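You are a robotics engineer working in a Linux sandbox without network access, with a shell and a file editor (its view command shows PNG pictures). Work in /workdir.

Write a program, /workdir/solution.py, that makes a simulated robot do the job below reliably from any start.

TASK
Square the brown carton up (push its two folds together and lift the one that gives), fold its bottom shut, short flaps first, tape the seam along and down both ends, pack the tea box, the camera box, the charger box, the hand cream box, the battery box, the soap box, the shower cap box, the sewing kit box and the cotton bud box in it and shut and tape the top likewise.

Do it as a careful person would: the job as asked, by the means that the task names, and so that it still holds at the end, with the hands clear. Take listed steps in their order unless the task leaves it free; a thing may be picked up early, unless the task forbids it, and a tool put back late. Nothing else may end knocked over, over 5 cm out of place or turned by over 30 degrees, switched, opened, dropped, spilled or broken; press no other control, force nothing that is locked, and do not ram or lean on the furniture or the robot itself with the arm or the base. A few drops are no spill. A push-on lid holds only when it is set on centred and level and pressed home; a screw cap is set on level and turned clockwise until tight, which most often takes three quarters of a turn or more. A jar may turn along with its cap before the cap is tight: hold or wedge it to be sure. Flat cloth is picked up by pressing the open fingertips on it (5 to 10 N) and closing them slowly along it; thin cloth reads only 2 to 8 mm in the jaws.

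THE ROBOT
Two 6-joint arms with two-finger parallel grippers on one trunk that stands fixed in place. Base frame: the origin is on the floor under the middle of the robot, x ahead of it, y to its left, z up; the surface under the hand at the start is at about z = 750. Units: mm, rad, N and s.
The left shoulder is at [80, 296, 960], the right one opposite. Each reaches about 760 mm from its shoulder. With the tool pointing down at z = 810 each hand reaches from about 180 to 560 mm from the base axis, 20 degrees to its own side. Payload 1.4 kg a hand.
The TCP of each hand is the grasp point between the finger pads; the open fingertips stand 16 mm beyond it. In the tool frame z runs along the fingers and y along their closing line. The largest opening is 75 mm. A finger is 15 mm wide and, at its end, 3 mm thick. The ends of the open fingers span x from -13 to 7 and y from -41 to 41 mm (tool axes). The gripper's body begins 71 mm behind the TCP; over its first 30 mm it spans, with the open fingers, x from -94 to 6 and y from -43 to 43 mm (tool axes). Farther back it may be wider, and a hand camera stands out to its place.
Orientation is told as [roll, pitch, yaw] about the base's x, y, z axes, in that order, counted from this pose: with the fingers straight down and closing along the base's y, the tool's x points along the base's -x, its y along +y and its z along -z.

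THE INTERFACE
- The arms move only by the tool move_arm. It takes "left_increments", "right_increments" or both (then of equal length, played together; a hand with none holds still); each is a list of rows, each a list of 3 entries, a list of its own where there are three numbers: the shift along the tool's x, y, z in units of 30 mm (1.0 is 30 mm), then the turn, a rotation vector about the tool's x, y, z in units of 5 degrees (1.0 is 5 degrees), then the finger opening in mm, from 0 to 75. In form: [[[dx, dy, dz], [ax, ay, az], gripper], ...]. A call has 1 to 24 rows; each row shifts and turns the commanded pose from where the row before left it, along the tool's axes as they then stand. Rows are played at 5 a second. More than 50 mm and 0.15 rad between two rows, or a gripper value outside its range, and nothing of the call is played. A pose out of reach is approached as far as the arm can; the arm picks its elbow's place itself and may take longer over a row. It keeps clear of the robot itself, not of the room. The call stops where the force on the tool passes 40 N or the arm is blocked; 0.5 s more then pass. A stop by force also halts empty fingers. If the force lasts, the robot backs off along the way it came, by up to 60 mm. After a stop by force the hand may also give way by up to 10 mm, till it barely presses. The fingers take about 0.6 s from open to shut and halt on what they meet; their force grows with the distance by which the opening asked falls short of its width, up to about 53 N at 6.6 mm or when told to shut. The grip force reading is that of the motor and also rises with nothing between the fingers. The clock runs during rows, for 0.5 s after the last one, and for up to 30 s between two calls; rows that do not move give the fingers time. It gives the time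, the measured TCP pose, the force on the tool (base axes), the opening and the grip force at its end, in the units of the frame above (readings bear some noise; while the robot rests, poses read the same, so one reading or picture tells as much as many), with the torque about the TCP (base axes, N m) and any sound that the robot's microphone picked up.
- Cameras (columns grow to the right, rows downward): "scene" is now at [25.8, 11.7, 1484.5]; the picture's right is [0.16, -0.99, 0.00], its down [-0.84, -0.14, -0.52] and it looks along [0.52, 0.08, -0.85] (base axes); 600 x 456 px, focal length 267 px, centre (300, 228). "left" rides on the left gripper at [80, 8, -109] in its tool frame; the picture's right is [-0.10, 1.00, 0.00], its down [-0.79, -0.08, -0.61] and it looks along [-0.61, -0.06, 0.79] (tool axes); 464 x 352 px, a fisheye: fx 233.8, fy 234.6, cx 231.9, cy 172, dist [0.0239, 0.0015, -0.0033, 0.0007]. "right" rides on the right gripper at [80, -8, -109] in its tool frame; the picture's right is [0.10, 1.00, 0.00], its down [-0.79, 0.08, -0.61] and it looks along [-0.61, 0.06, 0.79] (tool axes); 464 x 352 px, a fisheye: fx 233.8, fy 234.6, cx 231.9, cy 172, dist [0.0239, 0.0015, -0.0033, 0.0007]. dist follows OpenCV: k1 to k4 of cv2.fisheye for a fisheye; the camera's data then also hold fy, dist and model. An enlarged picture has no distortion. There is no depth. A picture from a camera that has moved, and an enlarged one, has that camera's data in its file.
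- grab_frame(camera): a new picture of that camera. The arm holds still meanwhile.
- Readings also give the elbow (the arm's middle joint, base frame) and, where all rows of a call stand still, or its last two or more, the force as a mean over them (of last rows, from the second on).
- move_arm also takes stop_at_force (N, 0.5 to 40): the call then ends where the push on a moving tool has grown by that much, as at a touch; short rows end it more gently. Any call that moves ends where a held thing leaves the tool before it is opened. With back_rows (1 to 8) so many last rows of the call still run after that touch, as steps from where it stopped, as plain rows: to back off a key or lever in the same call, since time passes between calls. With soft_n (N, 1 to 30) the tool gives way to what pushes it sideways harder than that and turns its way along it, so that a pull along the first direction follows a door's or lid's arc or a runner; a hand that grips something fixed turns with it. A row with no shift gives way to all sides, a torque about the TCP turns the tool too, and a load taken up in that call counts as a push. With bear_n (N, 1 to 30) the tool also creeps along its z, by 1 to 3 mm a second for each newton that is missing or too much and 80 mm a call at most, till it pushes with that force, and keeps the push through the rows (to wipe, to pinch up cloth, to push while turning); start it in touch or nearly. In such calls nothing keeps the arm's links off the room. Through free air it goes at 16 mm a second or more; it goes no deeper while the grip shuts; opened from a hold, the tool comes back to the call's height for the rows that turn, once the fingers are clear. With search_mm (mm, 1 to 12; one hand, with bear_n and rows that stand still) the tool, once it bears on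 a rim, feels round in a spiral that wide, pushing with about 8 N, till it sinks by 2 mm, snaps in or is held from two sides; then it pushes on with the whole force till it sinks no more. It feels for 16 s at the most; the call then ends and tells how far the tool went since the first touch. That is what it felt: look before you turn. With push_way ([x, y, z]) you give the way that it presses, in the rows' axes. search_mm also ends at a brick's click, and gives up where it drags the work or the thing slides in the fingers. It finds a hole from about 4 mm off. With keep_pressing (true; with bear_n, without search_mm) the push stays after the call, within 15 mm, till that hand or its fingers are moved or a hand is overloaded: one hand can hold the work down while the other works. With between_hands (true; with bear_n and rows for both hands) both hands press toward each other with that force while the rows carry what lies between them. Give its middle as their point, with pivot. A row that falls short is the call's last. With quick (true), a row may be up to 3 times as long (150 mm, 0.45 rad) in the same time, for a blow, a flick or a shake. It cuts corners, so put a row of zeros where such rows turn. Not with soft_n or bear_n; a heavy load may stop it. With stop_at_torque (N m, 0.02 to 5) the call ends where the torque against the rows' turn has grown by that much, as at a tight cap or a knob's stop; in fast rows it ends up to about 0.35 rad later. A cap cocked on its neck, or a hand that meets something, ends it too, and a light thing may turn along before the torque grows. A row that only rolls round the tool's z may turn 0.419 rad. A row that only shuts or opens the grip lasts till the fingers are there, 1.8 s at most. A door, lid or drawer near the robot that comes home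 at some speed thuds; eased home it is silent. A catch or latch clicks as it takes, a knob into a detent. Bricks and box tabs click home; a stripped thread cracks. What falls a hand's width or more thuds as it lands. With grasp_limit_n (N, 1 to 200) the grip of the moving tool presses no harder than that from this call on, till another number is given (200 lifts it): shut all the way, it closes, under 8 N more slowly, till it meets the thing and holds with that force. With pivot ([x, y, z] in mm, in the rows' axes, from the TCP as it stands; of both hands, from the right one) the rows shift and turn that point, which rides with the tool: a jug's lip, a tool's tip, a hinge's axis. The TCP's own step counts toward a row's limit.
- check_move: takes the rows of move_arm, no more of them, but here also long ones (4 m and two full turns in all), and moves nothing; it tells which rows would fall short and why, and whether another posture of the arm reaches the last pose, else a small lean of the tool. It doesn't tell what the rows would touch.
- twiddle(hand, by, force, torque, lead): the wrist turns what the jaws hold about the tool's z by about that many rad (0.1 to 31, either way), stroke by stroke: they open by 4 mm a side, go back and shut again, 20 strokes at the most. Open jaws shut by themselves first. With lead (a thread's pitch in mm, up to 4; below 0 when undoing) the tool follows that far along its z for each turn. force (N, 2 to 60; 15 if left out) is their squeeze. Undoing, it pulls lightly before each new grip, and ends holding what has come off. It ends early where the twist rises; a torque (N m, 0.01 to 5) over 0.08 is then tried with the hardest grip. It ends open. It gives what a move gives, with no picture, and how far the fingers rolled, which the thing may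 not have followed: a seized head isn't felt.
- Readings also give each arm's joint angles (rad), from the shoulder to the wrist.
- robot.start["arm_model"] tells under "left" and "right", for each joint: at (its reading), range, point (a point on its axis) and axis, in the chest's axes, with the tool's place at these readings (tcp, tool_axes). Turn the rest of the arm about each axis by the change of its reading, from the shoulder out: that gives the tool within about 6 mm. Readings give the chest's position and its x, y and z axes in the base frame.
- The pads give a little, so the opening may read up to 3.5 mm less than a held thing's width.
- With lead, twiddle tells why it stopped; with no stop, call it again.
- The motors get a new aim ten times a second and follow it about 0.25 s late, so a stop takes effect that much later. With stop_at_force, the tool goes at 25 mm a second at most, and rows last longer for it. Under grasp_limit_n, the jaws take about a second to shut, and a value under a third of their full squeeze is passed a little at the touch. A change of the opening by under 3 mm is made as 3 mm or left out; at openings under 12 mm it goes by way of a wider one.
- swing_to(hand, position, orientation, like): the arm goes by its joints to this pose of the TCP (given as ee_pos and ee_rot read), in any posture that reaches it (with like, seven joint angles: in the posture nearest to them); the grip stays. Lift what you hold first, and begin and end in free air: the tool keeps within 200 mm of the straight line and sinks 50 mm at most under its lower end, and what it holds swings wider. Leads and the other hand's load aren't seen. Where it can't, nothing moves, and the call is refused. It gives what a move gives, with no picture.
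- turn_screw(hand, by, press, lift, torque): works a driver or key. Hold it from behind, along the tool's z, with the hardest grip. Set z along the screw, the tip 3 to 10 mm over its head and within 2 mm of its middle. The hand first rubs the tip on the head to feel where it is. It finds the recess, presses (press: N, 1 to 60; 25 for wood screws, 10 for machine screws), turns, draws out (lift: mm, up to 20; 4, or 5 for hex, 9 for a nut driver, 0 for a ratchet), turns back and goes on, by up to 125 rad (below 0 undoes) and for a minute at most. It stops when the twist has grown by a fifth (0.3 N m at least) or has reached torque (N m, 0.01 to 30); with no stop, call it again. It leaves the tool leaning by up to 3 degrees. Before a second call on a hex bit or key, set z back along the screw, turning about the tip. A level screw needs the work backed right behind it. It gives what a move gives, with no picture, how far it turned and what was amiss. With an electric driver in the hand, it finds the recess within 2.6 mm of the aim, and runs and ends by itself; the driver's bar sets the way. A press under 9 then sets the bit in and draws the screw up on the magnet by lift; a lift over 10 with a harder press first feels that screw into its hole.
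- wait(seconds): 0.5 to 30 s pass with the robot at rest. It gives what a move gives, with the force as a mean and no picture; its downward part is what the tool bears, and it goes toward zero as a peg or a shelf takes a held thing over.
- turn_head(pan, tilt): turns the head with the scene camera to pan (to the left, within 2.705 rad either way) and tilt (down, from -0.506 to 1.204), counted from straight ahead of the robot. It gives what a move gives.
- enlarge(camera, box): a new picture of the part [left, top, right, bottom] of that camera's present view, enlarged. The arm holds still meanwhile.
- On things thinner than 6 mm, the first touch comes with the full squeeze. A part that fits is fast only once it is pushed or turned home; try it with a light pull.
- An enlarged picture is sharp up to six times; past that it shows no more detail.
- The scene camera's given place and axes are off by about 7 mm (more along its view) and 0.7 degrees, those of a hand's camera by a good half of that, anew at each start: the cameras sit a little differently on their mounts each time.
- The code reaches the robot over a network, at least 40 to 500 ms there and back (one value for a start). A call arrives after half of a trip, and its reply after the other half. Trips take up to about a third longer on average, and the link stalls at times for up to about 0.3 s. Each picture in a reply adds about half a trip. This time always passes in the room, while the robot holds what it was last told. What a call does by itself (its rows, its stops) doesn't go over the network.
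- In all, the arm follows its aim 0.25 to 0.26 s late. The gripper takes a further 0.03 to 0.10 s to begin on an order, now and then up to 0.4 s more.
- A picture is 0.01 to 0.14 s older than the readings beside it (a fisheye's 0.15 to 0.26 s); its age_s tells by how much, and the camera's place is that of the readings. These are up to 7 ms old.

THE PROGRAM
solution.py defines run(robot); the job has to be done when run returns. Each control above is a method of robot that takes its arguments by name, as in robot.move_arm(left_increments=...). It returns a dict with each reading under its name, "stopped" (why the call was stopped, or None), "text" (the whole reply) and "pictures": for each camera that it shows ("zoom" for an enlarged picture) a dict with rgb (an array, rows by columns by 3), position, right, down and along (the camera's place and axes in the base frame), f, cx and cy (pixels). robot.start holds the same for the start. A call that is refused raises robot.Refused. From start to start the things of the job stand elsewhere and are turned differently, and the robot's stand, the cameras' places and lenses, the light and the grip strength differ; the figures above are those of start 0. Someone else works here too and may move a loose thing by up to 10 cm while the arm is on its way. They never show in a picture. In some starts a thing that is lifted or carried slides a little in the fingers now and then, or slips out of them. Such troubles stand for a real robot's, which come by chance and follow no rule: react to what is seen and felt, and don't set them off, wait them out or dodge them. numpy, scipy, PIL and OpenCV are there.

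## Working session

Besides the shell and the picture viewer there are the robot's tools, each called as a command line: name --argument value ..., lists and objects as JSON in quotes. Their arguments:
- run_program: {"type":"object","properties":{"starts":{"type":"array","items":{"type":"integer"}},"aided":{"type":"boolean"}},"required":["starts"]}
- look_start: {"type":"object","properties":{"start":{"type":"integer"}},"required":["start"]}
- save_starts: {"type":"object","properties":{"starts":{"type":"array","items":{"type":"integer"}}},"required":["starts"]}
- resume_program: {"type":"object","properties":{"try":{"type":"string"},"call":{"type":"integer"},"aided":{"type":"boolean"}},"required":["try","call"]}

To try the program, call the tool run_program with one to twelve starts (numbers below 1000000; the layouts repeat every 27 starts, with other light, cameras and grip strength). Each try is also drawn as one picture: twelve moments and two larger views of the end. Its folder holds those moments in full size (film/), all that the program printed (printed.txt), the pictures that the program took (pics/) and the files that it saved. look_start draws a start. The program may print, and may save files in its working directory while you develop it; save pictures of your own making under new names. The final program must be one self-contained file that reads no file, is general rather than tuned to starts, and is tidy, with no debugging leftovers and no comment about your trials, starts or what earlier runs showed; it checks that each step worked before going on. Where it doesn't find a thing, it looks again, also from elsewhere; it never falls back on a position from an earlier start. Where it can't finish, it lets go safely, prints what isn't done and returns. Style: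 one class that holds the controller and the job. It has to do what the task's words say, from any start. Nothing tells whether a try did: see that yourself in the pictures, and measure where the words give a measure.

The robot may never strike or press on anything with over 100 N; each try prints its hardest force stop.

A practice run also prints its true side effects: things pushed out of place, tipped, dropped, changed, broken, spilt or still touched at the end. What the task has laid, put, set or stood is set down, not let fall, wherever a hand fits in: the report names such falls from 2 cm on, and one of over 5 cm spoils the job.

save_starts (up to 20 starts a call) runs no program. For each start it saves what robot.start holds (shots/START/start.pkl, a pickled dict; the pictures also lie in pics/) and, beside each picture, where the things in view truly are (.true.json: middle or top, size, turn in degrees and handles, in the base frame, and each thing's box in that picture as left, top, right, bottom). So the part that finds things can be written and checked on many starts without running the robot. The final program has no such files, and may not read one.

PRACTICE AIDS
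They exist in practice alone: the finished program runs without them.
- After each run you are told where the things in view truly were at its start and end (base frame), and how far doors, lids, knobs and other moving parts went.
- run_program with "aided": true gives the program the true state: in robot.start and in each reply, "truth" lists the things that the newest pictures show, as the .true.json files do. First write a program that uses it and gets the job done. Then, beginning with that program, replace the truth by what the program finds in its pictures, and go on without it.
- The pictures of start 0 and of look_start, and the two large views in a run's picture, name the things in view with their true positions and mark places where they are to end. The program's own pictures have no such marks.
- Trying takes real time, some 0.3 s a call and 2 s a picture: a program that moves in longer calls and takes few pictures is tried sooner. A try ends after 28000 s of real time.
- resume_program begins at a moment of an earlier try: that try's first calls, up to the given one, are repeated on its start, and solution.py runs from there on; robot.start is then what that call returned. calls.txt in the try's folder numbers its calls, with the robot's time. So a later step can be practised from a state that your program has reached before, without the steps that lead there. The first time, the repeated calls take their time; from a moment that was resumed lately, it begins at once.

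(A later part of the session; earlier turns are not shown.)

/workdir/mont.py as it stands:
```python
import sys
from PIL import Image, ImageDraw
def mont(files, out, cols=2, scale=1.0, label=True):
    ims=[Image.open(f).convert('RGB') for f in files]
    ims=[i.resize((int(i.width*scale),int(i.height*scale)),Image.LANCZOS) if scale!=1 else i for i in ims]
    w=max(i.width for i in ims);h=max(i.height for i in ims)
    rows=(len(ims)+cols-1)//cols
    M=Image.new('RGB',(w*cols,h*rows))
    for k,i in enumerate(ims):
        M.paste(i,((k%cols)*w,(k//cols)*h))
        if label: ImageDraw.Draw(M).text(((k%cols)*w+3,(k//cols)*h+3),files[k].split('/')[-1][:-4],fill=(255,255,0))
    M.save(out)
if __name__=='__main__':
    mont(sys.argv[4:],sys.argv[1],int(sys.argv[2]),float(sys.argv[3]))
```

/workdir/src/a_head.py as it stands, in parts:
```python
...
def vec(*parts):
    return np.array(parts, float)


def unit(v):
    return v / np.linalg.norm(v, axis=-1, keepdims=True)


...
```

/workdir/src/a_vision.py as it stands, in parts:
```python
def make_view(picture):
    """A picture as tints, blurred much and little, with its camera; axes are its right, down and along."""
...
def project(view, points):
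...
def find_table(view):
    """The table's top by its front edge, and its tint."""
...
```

View /workdir/runs/119_start1001/film.png

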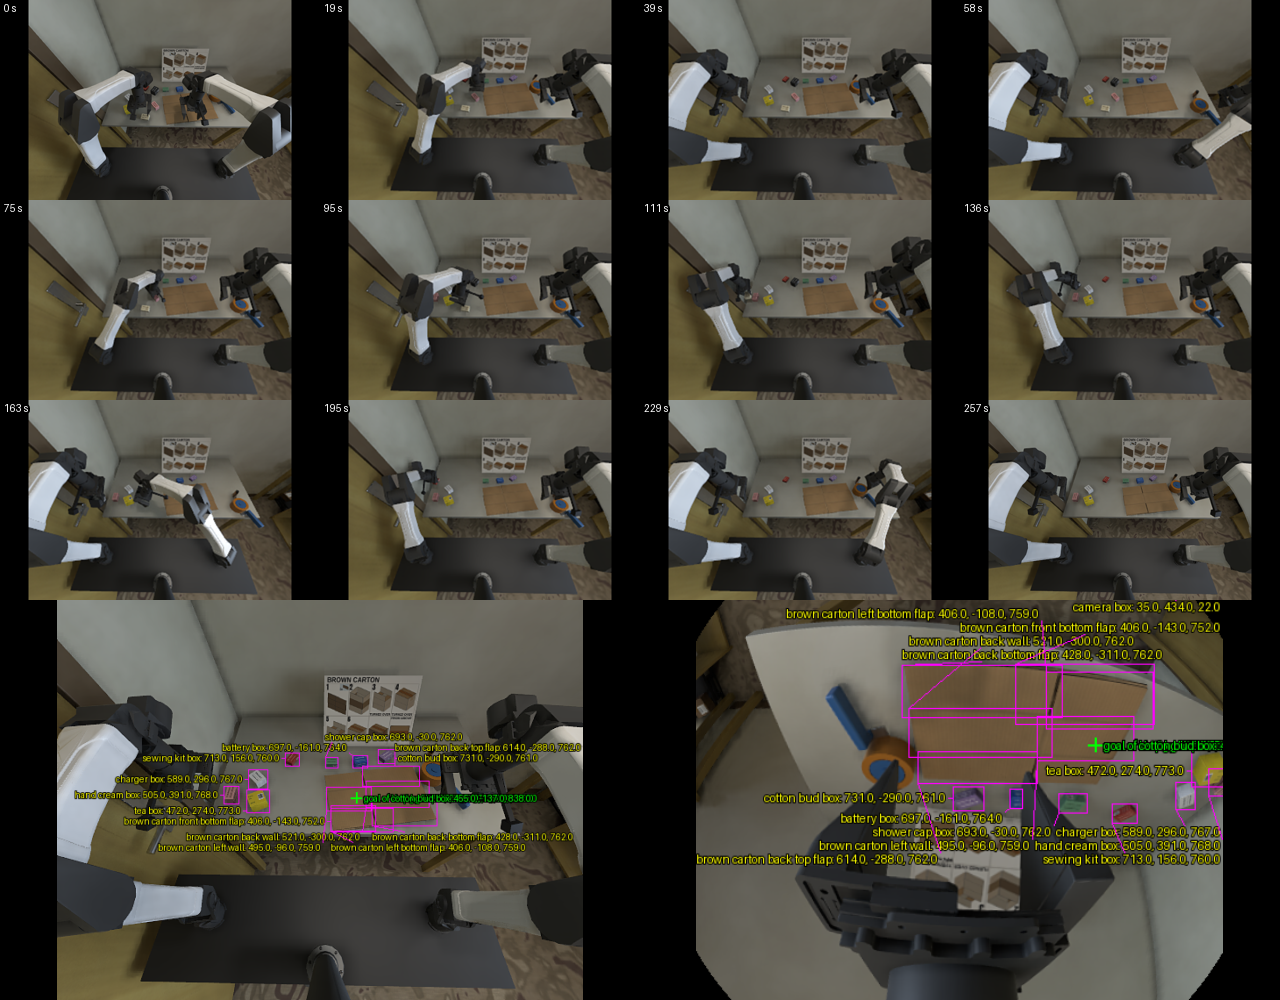

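```bash
cd /workdir && sed -n '/^def find_table/,/^def [a-z_]*(/p' src/a_vision.py && grep -n "^def \|^[A-Z_, ]* = " src/a_*.py | cut -c1-170 && ls shots && ls runs/119_start1001/pics | head -5 && cat dev/off.py
```

```text
def find_table(view):
    """The table's top by its front edge, and its tint."""
    tint = np.median(sample(view.sharp, project(view, grid(np.arange(380, 660, 10), np.arange(100, 380, 10), (TABLE,)))), 0)
    like = np.float32(norm(view.sharp[..., :2] - tint[:2]) < 0.08) * (view.sharp[..., 2] > tint[2] - 0.45)
    distance, yaw = grid(np.arange(100, 420, 4), np.arange(-52, 53, 2)).T
    ahead, aside = grid((-30, -18, -6, 6, 18, 30), np.arange(-450, 451, 30)).T
    pixels = project(view, (np.c_[ahead, aside, 0 * ahead] + distance[:, None, None] * X) @ turn(Z, -yaw) + TABLE * Z)
    best = ((sample(like, pixels) - 0.5) * sample(view.clear, pixels) * np.sign(ahead)).sum(1).argmax()
    return Block((distance[best] + 260) * heading(yaw[best]) + TABLE * Z, yaw[best], vec(252, 900, 100)), tint[:2]


def find_box(view, name, half, table, table_tint, taken):
src/a_head.py:12:LEFT, RIGHT = HANDS = ('left', 'right')
src/a_head.py:13:SIDE = {LEFT: 1, RIGHT: -1}
src/a_head.py:14:X, Y, Z = np.eye(3)
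src/a_head.py:15:ZERO = np.zeros(3)
src/a_head.py:16:DOWN = np.diag([-1.0, 1, -1])
src/a_head.py:19:UPPER, FORE, CRANK = 264.0, np.hypot(245, 60), np.arctan2(60, 245)
src/a_head.py:20:LOW = np.array([-2.58, -1.536, 0.035, -1.536, 0.035, -2.059])
src/a_head.py:21:HIGH = np.array([3.02, 2.059, 3.054, 1.536, 3.107, 2.059])
src/a_head.py:22:STIFFNESS = np.array([80, 80, 80, 10, 10, 10]) * 1000.0
src/a_head.py:23:LAG = np.radians([0.25, 0.66, 0.6, 0.55, 0.45, 0.43])
src/a_head.py:24:PLAY = np.radians([0.21, 0.09, 0.02, 0.09, 0.22, 0.11])
src/a_head.py:25:TIP = np.array([0, 0, 17.0])
src/a_head.py:26:ROLLER = np.array([187.0, 33, 0])
src/a_head.py:27:FINGERTIPS = np.array([[4.2, -39.6, 17], [4.2, 39.6, 17]])
src/a_head.py:28:TABLE = 750.0
src/a_head.py:29:FLOOR = 757.0
src/a_head.py:30:GUN_GRIP = 780.0
src/a_head.py:31:LIFT = 58.0
src/a_head.py:32:RANGE = 0.987  # A box's edges are found a little inside it, and so it seems too far.
src/a_head.py:35:BOXES = {'tea': (66, 62, 46), 'camera': (66, 50, 45), 'charger': (64, 48, 34), 'hand cream': (68, 36, 36),
src/a_head.py:40:SLOTS = {'tea': (-49, 34), 'camera': (37, 38), 'charger': (37, -41), 'hand cream': (-48, -44), 'battery': (-49, 34),
src/a_head.py:44:TINTS = {'tea': (0.07, -1.1, 0.25), 'camera': (-0.03, 0.08, -0.95), 'charger': (-0.02, 0.07, 0.41),
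src/a_head.py:54:BOTTOM_PLACE, TURNING_PLACE = (np.array([462, -115, TABLE]), 11), (np.array([448, -74, TABLE]), -4)
src/a_head.py:55:PACKING_PLACE, TOP_PLACE = (np.array([410, -22, TABLE]), 2), (np.array([515, -142, TABLE]), 7)
src/a_head.py:56:OPEN_CARTON = Block(PACKING_PLACE[0] + 25 * Y, PACKING_PLACE[1], np.array([94, 153, 195]))
src/a_head.py:59:OPEN, SPLAYED, CREASED, SHUT = (0, 0, 0, 0), (-36, -36, 0, 0), (22, 22, 0, 0), (90, 90, 90, 90)
src/a_head.py:62:def vec(*parts):
src/a_head.py:66:def unit(v):
src/a_head.py:70:def norm(v):
src/a_head.py:74:def sin(degrees):
src/a_head.py:78:def cos(degrees):
src/a_head.py:82:def heading(degrees):
src/a_head.py:86:def bearing(v):
src/a_head.py:90:def wrap(degrees, period=360):
src/a_head.py:94:def turn(axis, degrees):
src/a_head.py:99:def rotvec(R):
src/a_head.py:103:def spin(degrees):
src/a_head.py:107:def tool_axes(fingers, camera):
src/a_head.py:114:def arm_base(hand):
src/a_head.py:118:def forward(hand, q):
src/a_head.py:126:    R = wrist @ np.c_[-Z, Y, X] @ turn(Z, -side * np.degrees(q[5]))
src/a_head.py:131:def inverse(hand, p, R):
src/a_head.py:152:def give(hand, q, force, point):
src/a_head.py:159:_STEPS = np.arange(-72, 73, 6.0)
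src/a_head.py:160:LEANS = np.stack(np.meshgrid(_STEPS, _STEPS, _STEPS), -1).reshape(-1, 3)
src/a_head.py:161:LEANS = LEANS[norm(LEANS) < 75]
src/a_head.py:162:LEAN_AXES = spin(LEANS)
src/a_head.py:165:def within_reach(hand, points, R, cost=(1, 1, 1), margin=0.06):
src/a_head.py:175:def grid(*axes):
src/a_head.py:180:def hand_parts(opening):
src/a_head.py:188:def gap(block, points):
src/a_head.py:194:def corners(block, *shares):
src/a_head.py:199:def way(p=None, R=None, grip=None, force=ZERO):
src/a_head.py:204:def tip_way(p, R, grip=None, force=ZERO):
src/a_head.py:208:def loose_way(hand, p, R, grip=None):
src/a_vision.py:3:def make_view(picture):
src/a_vision.py:13:def project(view, points):
src/a_vision.py:23:def sample(image, pixels):
src/a_vision.py:31:def hide(view, points):
src/a_vision.py:40:def steps(view, lines, reach):
src/a_vision.py:51:def contrast(step):
src/a_vision.py:55:def climb(score, start, spread, rounds=12, count=120):
src/a_vision.py:68:_ALONG = np.linspace(-0.8, 0.8, 7)
src/a_vision.py:69:EDGES = np.array([np.insert(np.tile(corner, (len(_ALONG), 1)), axis, _ALONG, 1)
src/a_vision.py:71:EDGE_FACES = np.array([np.diag(edge[3])[edge[3] != 0] for edge in EDGES.round(3)])
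src/a_vision.py:74:def box_score(view, half, centre, axes, reach):
src/a_vision.py:84:def fit_box(view, box, spread, rounds=12):
src/a_vision.py:91:def tint_miss(view, name, tints, table):
src/a_vision.py:98:def likeness(view, name, box, table_tint):
src/a_vision.py:106:def ground_tint(view):
src/a_vision.py:111:def find_table(view):
src/a_vision.py:122:def find_box(view, name, half, table, table_tint, taken):
src/a_vision.py:149:def sight(view, pixels):
src/a_vision.py:160:def fingertip_pixel(brightest, guess):
src/a_vision.py:171:def refine(residuals, doubt):
src/a_wcarton.py:3:def carton_panels(x, stance):
src/a_wcarton.py:24:def _segments():
src/a_wcarton.py:34:SEGMENTS = _segments()
src/a_wcarton.py:37:def unhidden(eye, points, panels):
src/a_wcarton.py:48:def snap(view, lines, x, start, spread, reach):
src/a_wcarton.py:67:def fit_carton(view, brown, stance, start, spread):
src/a_wcarton.py:100:def brownness(view, table_tint):
src/a_wcarton.py:105:def orangeness(view, table_tint):
src/a_xgun.py:3:def ring(radius, angles):
src/a_xgun.py:8:def find_gun(view):
src/a_xgun.py:34:def find_roller(view, p, R, table_tint):
0
1
10
11
12
13
2
27
28
29
3
30
31
32
33
34
4
5
6
7
8
9
000_left.json
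000_left.png
000_right.json
000_right.png
000_scene.json
import sys,os,json,glob,pickle,time,types,numpy as np
sys.path.insert(0,'/workdir/dev'); os.chdir('/workdir'); os.system('cat src/*.py > tmp/all.py')
sys.modules['exp']=types.ModuleType('exp'); exec(compile(open('tmp/all.py').read(),'tmp/all.py','exec'),sys.modules['exp'].__dict__)
from exp import *
np.set_printoptions(precision=1,suppress=True,linewidth=200)
def kept(f):
    (c,pic,pos,axes,clear),tint,a=pickle.load(open(glob.glob(f)[0],'rb')); v=make_view(pic); h,w=v.clear.shape
    return v._replace(position=pos,axes=axes,clear=np.unpackbits(clear)[:h*w].reshape(h,w).astype(np.float32)),pic['rgb'].copy(),tint,a
def poly(im,v,l,col): cv2.polylines(im,[(np.clip(project(v,l),-2000,2000)*16).astype(np.int32)],False,col,1,cv2.LINE_AA,4)
def drawbox(im,v,b,col=(0,255,0)):
    for e in EDGES:
        e=e.copy(); k=np.flatnonzero(e[3].round(3)==0)[0]; e[:,k]/=.8; poly(im,v,b.centre+(e*b.half)@turn(Z,-b.yaw),col)
def drawc(im,v,x,st,col=(0,255,0)):
    P=carton_panels(x[None],st)[0]; L=SEGMENTS@P.reshape(48,3)
    for l in L[unhidden(v.position,L,P).all(1)]: poly(im,v,l,col)
def tile(ims,c=3,S=1):
    ims=[cv2.resize(i,(int(600*S),int(456*S))) for i in ims]; ims+=[ims[0]*0]*(-len(ims)%c); cv2.imwrite('tmp/a.png',np.vstack([np.hstack(ims[i:i+c]) for i in range(0,len(ims),c)])[...,::-1])
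def showv(fs,c=3,S=.8):
    ims=[]
    for f in fs:
        v,im,tt,a=kept(f); k=glob.glob(f)[0]; im[v.clear<1]=im[v.clear<1]*.7+[40,0,0]
        if k.endswith('box.pkl'):
            drawbox(im,v,a[2])
            if a[3]: drawbox(im,v,Block(vec(*a[3]['centre']),a[3]['yaw'],a[1].half),(255,0,255))
        elif k.endswith('carton.pkl'): drawc(im,v,a[2],a[0])
        elif k.endswith('gun.pkl'):
            for l in a[0]: poly(im,v,l,(0,255,0))
        cv2.putText(im,k.split('/')[-2][4:]+k.split('/')[-1][1:6],(3,15),0,.5,(255,255,0)); ims.append(im)
    tile(ims,c,S)
if __name__=='__main__': showv([f'runs/{sys.argv[1]}*{a.split(":")[0]}/v_{int(a.split(":")[1]):04d}_*' for a in sys.argv[2:]])
```

```bash
cd /workdir && fs=""; for d in 114_start0 119_start1000 119_start1001 119_start1002 119_start1003 114_start5 114_start6 119_start1006 119_start1007 114_start9 119_start1009 114_start11 119_start1011 114_start13; do fs="$fs $(ls runs/$d/pics/*scene.png | sed -n 2p)"; done; echo $fs | cut -c1-200; python3 mont.py tmp/a.png 4 0.75 $fs
```

```text
runs/114_start0/pics/004_scene.png runs/119_start1000/pics/004_scene.png runs/119_start1001/pics/004_scene.png runs/119_start1002/pics/004_scene.png runs/119_start1003/pics/004_scene.png runs/114_star
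```

View /workdir/tmp/a.png

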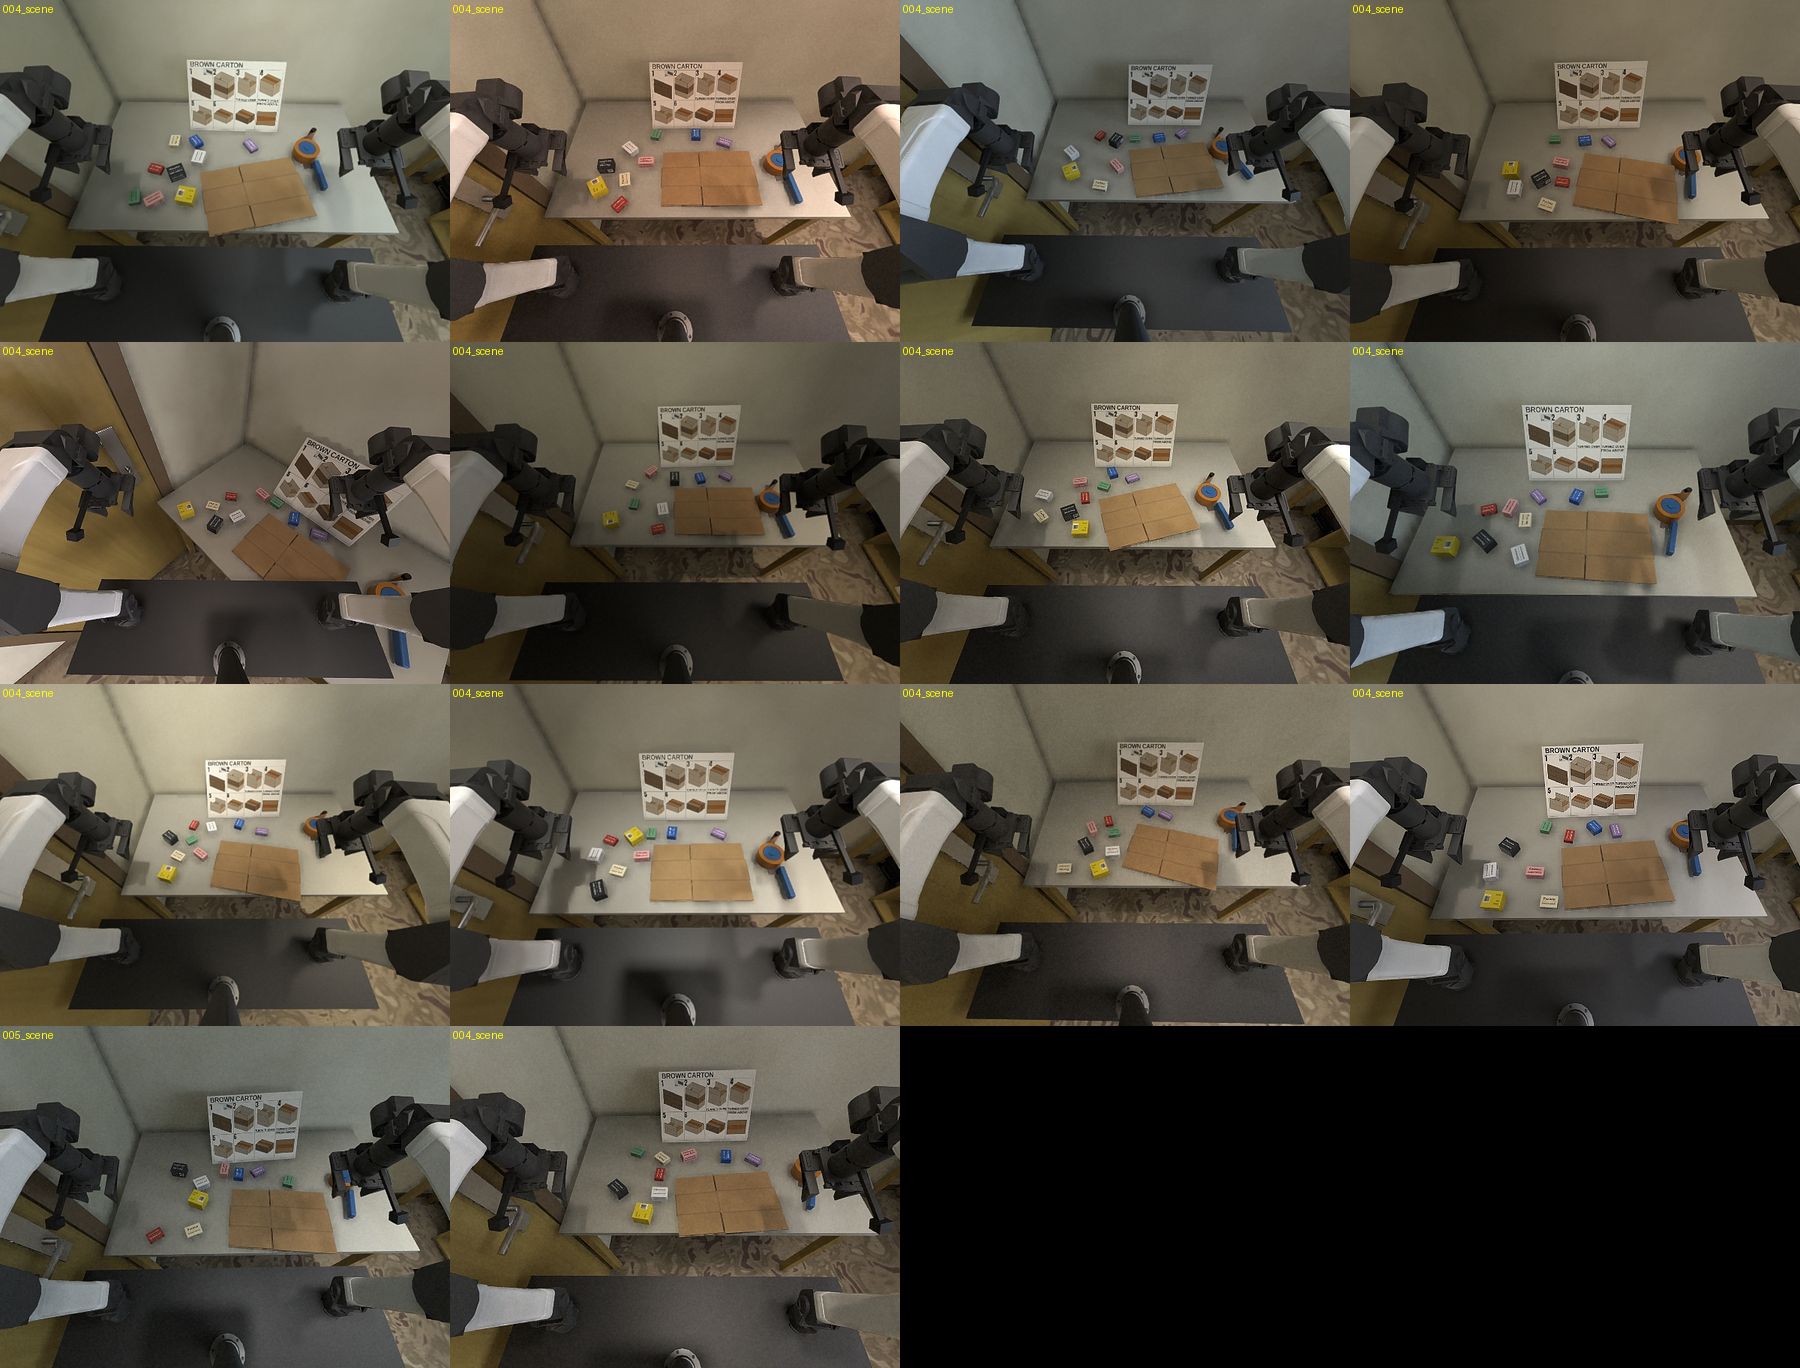

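```bash
cd /workdir && sed -n 53,58p runs/119_start1001/calls.txt | cut -c1-250; ls runs/119_start1001/film | head -20; cat > tmp/t1.py <<'E'
from dev.off import *
ds='114_start0 119_start1000 119_start1001 119_start1002 119_start1003 114_start5 114_start6 119_start1006 119_start1007 114_start9 119_start1009 114_start11 119_start1011 114_start13'.split()
def load(f):
    j=json.load(open(f[:-3]+'json')); j['rgb']=cv2.imread(f)[...,::-1].copy(); return j
if __name__=='__main__':
  ims=[]
  for d in ds:
    f=sorted(glob.glob(f'runs/{d}/pics/*scene.png'))[1]; j=load(f); v=make_view(j)
    t,tint=find_table(v)
    xs=np.arange(1000,100,-3.); ys=np.arange(800,-850,-3.)
    P=np.stack([*np.meshgrid(xs,ys,indexing='ij'),np.full((len(xs),len(ys)),750.)],-1)
    px=project(v,P).astype(np.float32); im=cv2.remap(j['rgb'],px[...,0],px[...,1],cv2.INTER_LINEAR)
    im=np.clip(im*(130/np.median(im)),0,255).astype(np.uint8)
    for y in range(-800,801,100): cv2.line(im,(int((800-y)/3),0),(int((800-y)/3),12 if y%500 else 25),(255,0,0))
    for x in range(200,1000,100): cv2.line(im,(0,int((1000-x)/3)),(12 if x%500 else 25,int((1000-x)/3)),(255,0,0))
    ims.append(im); print(d,t.centre[0]-260,t.yaw)
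  ims.append(ims[0]*0)
  cv2.imwrite('tmp/a.png',np.vstack([np.hstack(ims[i:i+3]) for i in range(0,15,3)])[...,::-1])
E
python3 -m tmp.t1; sed -n 1,66p src/a_vision.py
```

```text
53 76.6 s move_arm
54 81.2 s move_arm
55 82.9 s move_arm
56 83.8 s move_arm
57 84.9 s move_arm
58 85.7 s move_arm
00_0s.png
01_19s.png
02_39s.png
03_58s.png
04_75s.png
05_95s.png
06_111s.png
07_136s.png
08_163s.png
09_195s.png
10_229s.png
11_257s.png
114_start0 231.70028689339512 -2.0
119_start1000 284.0 0.0
119_start1001 339.6344962114574 -2.0
119_start1002 272.0 0.0
119_start1003 17.863348183598873 -46.0
114_start5 327.6418062872283 -2.0
114_start6 323.64424297915195 -2.0
119_start1006 184.0 0.0
119_start1007 288.0 0.0
114_start9 236.0 0.0
119_start1009 331.63936959530474 -2.0
114_start11 236.0 0.0
119_start1011 236.0 0.0
114_start13 323.64424297915195 -2.0


def make_view(picture):
    """A picture as tints, blurred much and little, with its camera; axes are its right, down and along."""
    position, axes = vec(*picture['position']), np.c_[picture['right'], picture['down'], picture['along']]
    light = np.log(picture['rgb'].astype(np.float32) + 8)
    tints = np.dstack([light[..., 0] - light[..., 1], light[..., 2] - light[..., 1], light[..., 1]])
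    return View(position, axes, vec(picture['f'], picture.get('fy', picture['f'])), vec(picture['cx'], picture['cy']) - 0.5,
                picture.get('dist'), cv2.GaussianBlur(tints, (0, 0), 2.2), cv2.GaussianBlur(tints, (0, 0), 0.7),
                np.ones(tints.shape[:2], np.float32))


def project(view, points):
    local = (points - view.position) @ view.axes
    across = local[..., :2]
    if view.dist is None:
        return view.middle + view.focal * across / np.maximum(local[..., 2:], 1)
    radius = norm(across) + 1e-9
    angle = np.arctan2(radius, local[..., 2])
    return view.middle + view.focal * across * (angle * np.polyval([*view.dist[::-1], 1], angle ** 2) / radius)[..., None]


def sample(image, pixels):
    """The image at the pixels; 0 outside it."""
    flat = pixels.reshape(-1, 2).astype(np.float32)
    padded = np.resize(flat, (len(flat) // 1000 + 1, 1000, 2))
    values = cv2.remap(image, padded, None, cv2.INTER_LINEAR)
    return values.reshape(-1, *image.shape[2:])[:len(flat)].reshape(pixels.shape[:-1] + image.shape[2:])


def hide(view, points):
    """Marks the hull of the points as hiding what is behind it."""
    ahead = points[(points - view.position) @ view.axes[:, 2] > 5]
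    if len(ahead):
        hull = cv2.convexHull(np.clip(project(view, ahead), -5000, 5000).astype(np.int32))
        cv2.fillConvexPoly(view.clear, hull, 0)
        cv2.polylines(view.clear, [hull], True, 0, 9)


def steps(view, lines, reach):
    """The mean step in tint across lines of points (..., point, xyz), with the share of each that is in sight."""
    pixels = project(view, lines)
    along = np.gradient(pixels, axis=-2)
    aside = reach * along[..., ::-1] * (1, -1) / (norm(along)[..., None] + 1e-9)
    image = view.soft if reach > 2 else view.sharp
    seen = np.floor(sample(view.clear, pixels + aside) * sample(view.clear, pixels - aside) + 0.01)
    step = (sample(image, pixels + aside) - sample(image, pixels - aside)) * seen[..., None]
    return step.sum(-2) / (seen.sum(-1, keepdims=True) + 0.5), seen.mean(-1)


def contrast(step):
    return np.log1p(norm(step * (2.5, 2.5, 1)) / 0.1)


def climb(score, start, spread, rounds=12, count=120):
    """The parameters near start with the best score(parameters, reach in pixels), by a narrowing random search."""
    random = np.random.default_rng(0)
    best, spread = vec(*start), np.diag(vec(*spread))
    for i in range(rounds):
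        moves = np.r_[np.zeros((1, len(best))), random.normal(size=(count, len(best)))] @ spread
        scores = score(best + moves, 3.0 if i < rounds // 3 else 1.3)
        elite = moves[np.argsort(-scores)[:count // 9]]
        spread = np.linalg.cholesky(0.7 * elite.T @ elite / len(elite) + 0.3 * spread.T @ spread + 1e-9 * np.eye(len(best))).T
        best = best + (elite[0] + elite.mean(0)) / 2
    return best, scores.max()
```

View /workdir/tmp/a.png

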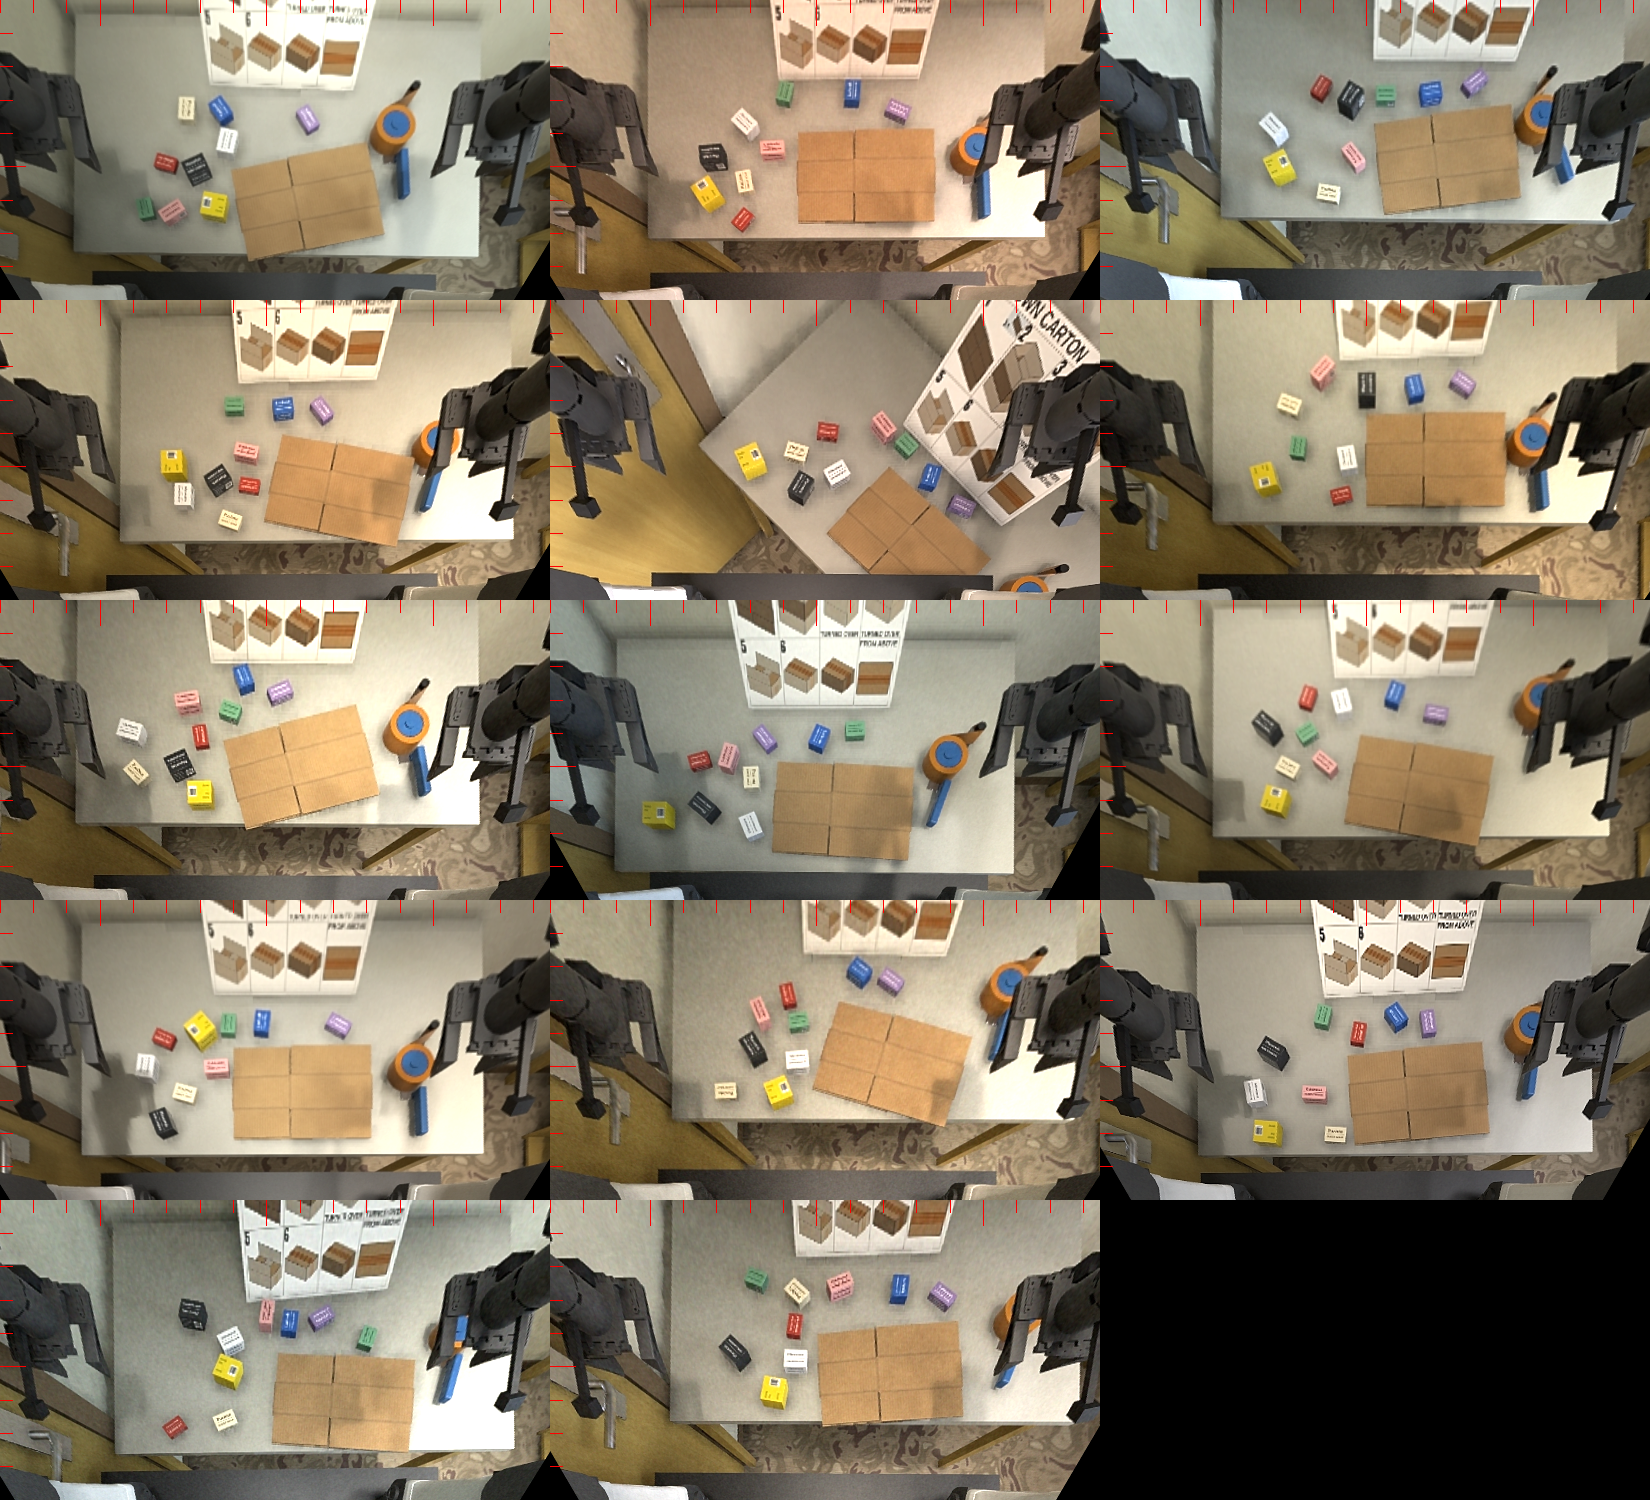

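```bash
cd /workdir && cat > tmp/t2.py <<'E'
from tmp.t1 import *
D={1:((33,273),(28,213),(98,238)),2:((65,242),(62,180),(121,217)),3:((64,273),(62,218),(121,241)),5:((52,250),(52,187),(113,222)),8:((55,272),(53,210),(113,236)),10:((67,243),(65,182),(122,219)),13:((60,247),(58,185),(120,220))}
w=lambda p:vec(1000-3*p[1],800-3*p[0],750)
for k in 0,1:
  A=[];b=[]
  for L,d in D.items():
    j=load(sorted(glob.glob(f'runs/{ds[L]}/pics/*scene.png'))[1]); c=w(d[2])*(1,1,0); e=vec(*j['position']); r=unit(w(d[k])-e); M=np.eye(3)-np.outer(r,r); A.append(M); b.append(M@(e-c))
    print(L,e,c,[ (e+r*(z-e[2])/r[2]-c)[:2] for z in (950,1000,1050)])
  print(np.linalg.lstsq(np.concatenate(A),np.concatenate(b),rcond=None)[:2])
E
python3 -m tmp.t2; sed -n '/^def forward/,/^def within_reach/p;/^def hand_parts/,$p' src/a_head.py
```

```text
1 [  28.1    0.1 1485.9] [286. 506.   0.] [array([-146.6,    4.5]), array([-156.9,  -43.1]), array([-167.3,  -90.7])]
2 [  28.    -0.1 1485.8] [349. 437.   0.] [array([-141.9,    3.5]), array([-158.6,  -37.6]), array([-175.3,  -78.7])]
3 [  28.     0.  1485.8] [277. 437.   0.] [array([-137.6,    5.7]), array([-148. ,  -35.6]), array([-158.4,  -76.9])]
5 [  28.2   -0.1 1485.9] [334. 461.   0.] [array([-144.3,    7.9]), array([-159.3,  -35.8]), array([-174.4,  -79.6])]
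8 [  28.2   -0.1 1486. ] [292. 461.   0.] [array([-150.3,    1.4]), array([-160.9,  -41.7]), array([-171.5,  -84.9])]
10 [  28.     0.  1485.8] [343. 434.   0.] [array([-138.1,    2.2]), array([-154.6,  -38.5]), array([-171.1,  -79.2])]
13 [  28.    -0.1 1485.9] [340. 440.   0.] [array([-143.8,   11.5]), array([-159.5,  -30.7]), array([-175.2,  -72.8])]
(array([-149.3,  -13.7,  972.2]), array([149.4]))
1 [  28.1    0.1 1485.9] [286. 506.   0.] [array([-15.5,  15.4]), array([-38.1, -33.2]), array([-60.7, -81.8])]
2 [  28.    -0.1 1485.8] [349. 437.   0.] [array([-6.4, 10.1]), array([-35.8, -31.7]), array([-65.1, -73.4])]
3 [  28.     0.  1485.8] [277. 437.   0.] [array([-17.4,  10.1]), array([-39. , -31.6]), array([-60.7, -73.3])]
5 [  28.2   -0.1 1485.9] [334. 461.   0.] [array([-6.6,  7.9]), array([-34.6, -35.8]), array([-62.5, -79.6])]
8 [  28.2   -0.1 1486. ] [292. 461.   0.] [array([-14.9,   5.8]), array([-38.1, -37.8]), array([-61.3, -81.3])]
10 [  28.     0.  1485.8] [343. 434.   0.] [array([-4.8,  6.6]), array([-33.7, -34.6]), array([-62.7, -75.7])]
13 [  28.    -0.1 1485.9] [340. 440.   0.] [array([-8.3, 15.8]), array([-36.7, -26.7]), array([-65. , -69.2])]
(array([ -43.1,  -43.9, 1012.6]), array([65.9]))
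def forward(hand, q):
    """Joint angles to TCP and tool axes."""
    q = np.moveaxis(np.asarray(q, float), -1, 0)
    side = SIDE[hand]
    swing, fore, pitch = -side * q[0], q[1] + q[2] - CRANK, q[1] + q[2] + q[3] - np.pi / 2
    out = 20 + UPPER * np.sin(q[1]) + FORE * np.sin(fore) + 74 * np.cos(pitch)
    up = UPPER * np.cos(q[1]) + FORE * np.cos(fore) - 74 * np.sin(pitch)
    wrist = turn(Z, np.degrees(swing)) @ turn(Y, np.degrees(pitch)) @ turn(Z, side * (np.degrees(q[4]) - 90))
    R = wrist @ np.c_[-Z, Y, X] @ turn(Z, -side * np.degrees(q[5]))
    centre = arm_base(hand) + np.stack([out * np.cos(swing), out * np.sin(swing), up], -1)
    return centre + R @ vec(44, 0, 166.3), R


def inverse(hand, p, R):
    """TCP and tool axes to joint angles, with the margin to the nearest limit (below 0: out of reach)."""
    side = SIDE[hand]
    w = p - R @ vec(44, 0, 166.3) - arm_base(hand)
    swing = np.arctan2(w[..., 1], w[..., 0])
    c, s = np.cos(swing), np.sin(swing)
    (xr, xt, xz), (zr, zt, zz) = [(a[..., 0] * c + a[..., 1] * s, a[..., 1] * c - a[..., 0] * s, a[..., 2])
                                  for a in (R[..., 0], R[..., 2])]
    yaw, pitch = np.arcsin(np.clip(zt, -1, 1)), np.arctan2(-zz, zr)
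    roll = np.arctan2(xt * np.cos(yaw) - (xr * np.cos(pitch) - xz * np.sin(pitch)) * np.sin(yaw),
                      -xr * np.sin(pitch) - xz * np.cos(pitch))
    out = np.hypot(w[..., 0], w[..., 1]) - 20 - 74 * np.cos(pitch)
    up = w[..., 2] + 74 * np.sin(pitch)
    span = np.hypot(out, up)
    bend = np.arccos(np.clip((span ** 2 - UPPER ** 2 - FORE ** 2) / (2 * UPPER * FORE), -1, 1))
    shoulder = np.arctan2(out, up) - np.arctan2(FORE * np.sin(bend), UPPER + FORE * np.cos(bend))
    wrist = (pitch - shoulder - bend - CRANK + 1.5 * np.pi) % (2 * np.pi) - np.pi
    q = np.stack([-side * swing, shoulder, bend + CRANK, wrist, np.pi / 2 + side * yaw, -side * roll], -1)
    return q, np.minimum(np.minimum(q - LOW, HIGH - q).min(-1), (UPPER + FORE - span) / 100)


def give(hand, q, force, point):
    """How far the soft joints must be sent beyond q for the tool to exert a force at a point of it."""
    p, R = forward(hand, q[:, None] + np.r_[np.zeros((1, 6)), np.eye(6)] * 1e-4)
    at = p + R @ point
    return ((at[:, 1:] - at[:, :1]) * force[..., None, :]).sum(-1) / 1e-4 / STIFFNESS


_STEPS = np.arange(-72, 73, 6.0)
LEANS = np.stack(np.meshgrid(_STEPS, _STEPS, _STEPS), -1).reshape(-1, 3)
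LEANS = LEANS[norm(LEANS) < 75]
LEAN_AXES = spin(LEANS)


def within_reach(hand, points, R, cost=(1, 1, 1), margin=0.06):
def hand_parts(opening):
    """Points on the outside of a hand in its tool frame: the two fingers, the body with the wrist, the camera."""
    depth, share = grid((0, 12, 24, 38, 52, 68), (0, 0.5, 1)).T
    finger = np.c_[6 - (11 + 1.35 * depth) * share, opening / 2 + 3 + depth * (0.33 - 0.18 * share), 17 - depth]
    body = np.r_[grid((-97, -45, 6), (-43, 0, 43), (-60,)), grid((-125, -68, -12, 45), (-45, 45), (-150, -215))]
    return finger, finger * (1, -1, 1), body, grid((72, 104), (-22, 22), (-134, -102))


def gap(block, points):
    """How far points are from an upright cuboid (below 0: inside it)."""
    beyond = np.abs((points - block.centre) @ turn(Z, block.yaw)) - block.half
    return norm(np.maximum(beyond, 0)) + np.minimum(beyond.max(-1), 0)


def corners(block, *shares):
    """Points of an upright cuboid, given as shares of its half sizes."""
    return block.centre + (grid(*shares) * block.half) @ turn(Z, -block.yaw)


def way(p=None, R=None, grip=None, force=ZERO):
    """A waypoint of the TCP; None keeps what was. force is what the tool is to exert there."""
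    return p, R, grip, force


def tip_way(p, R, grip=None, force=ZERO):
    return p - R @ TIP, R, grip, force


def loose_way(hand, p, R, grip=None):
    """A waypoint in free air: the tool may lean about its fingertips to get there."""
    return tip_way(p + R @ TIP, within_reach(hand, p + R @ TIP, R), grip)
```

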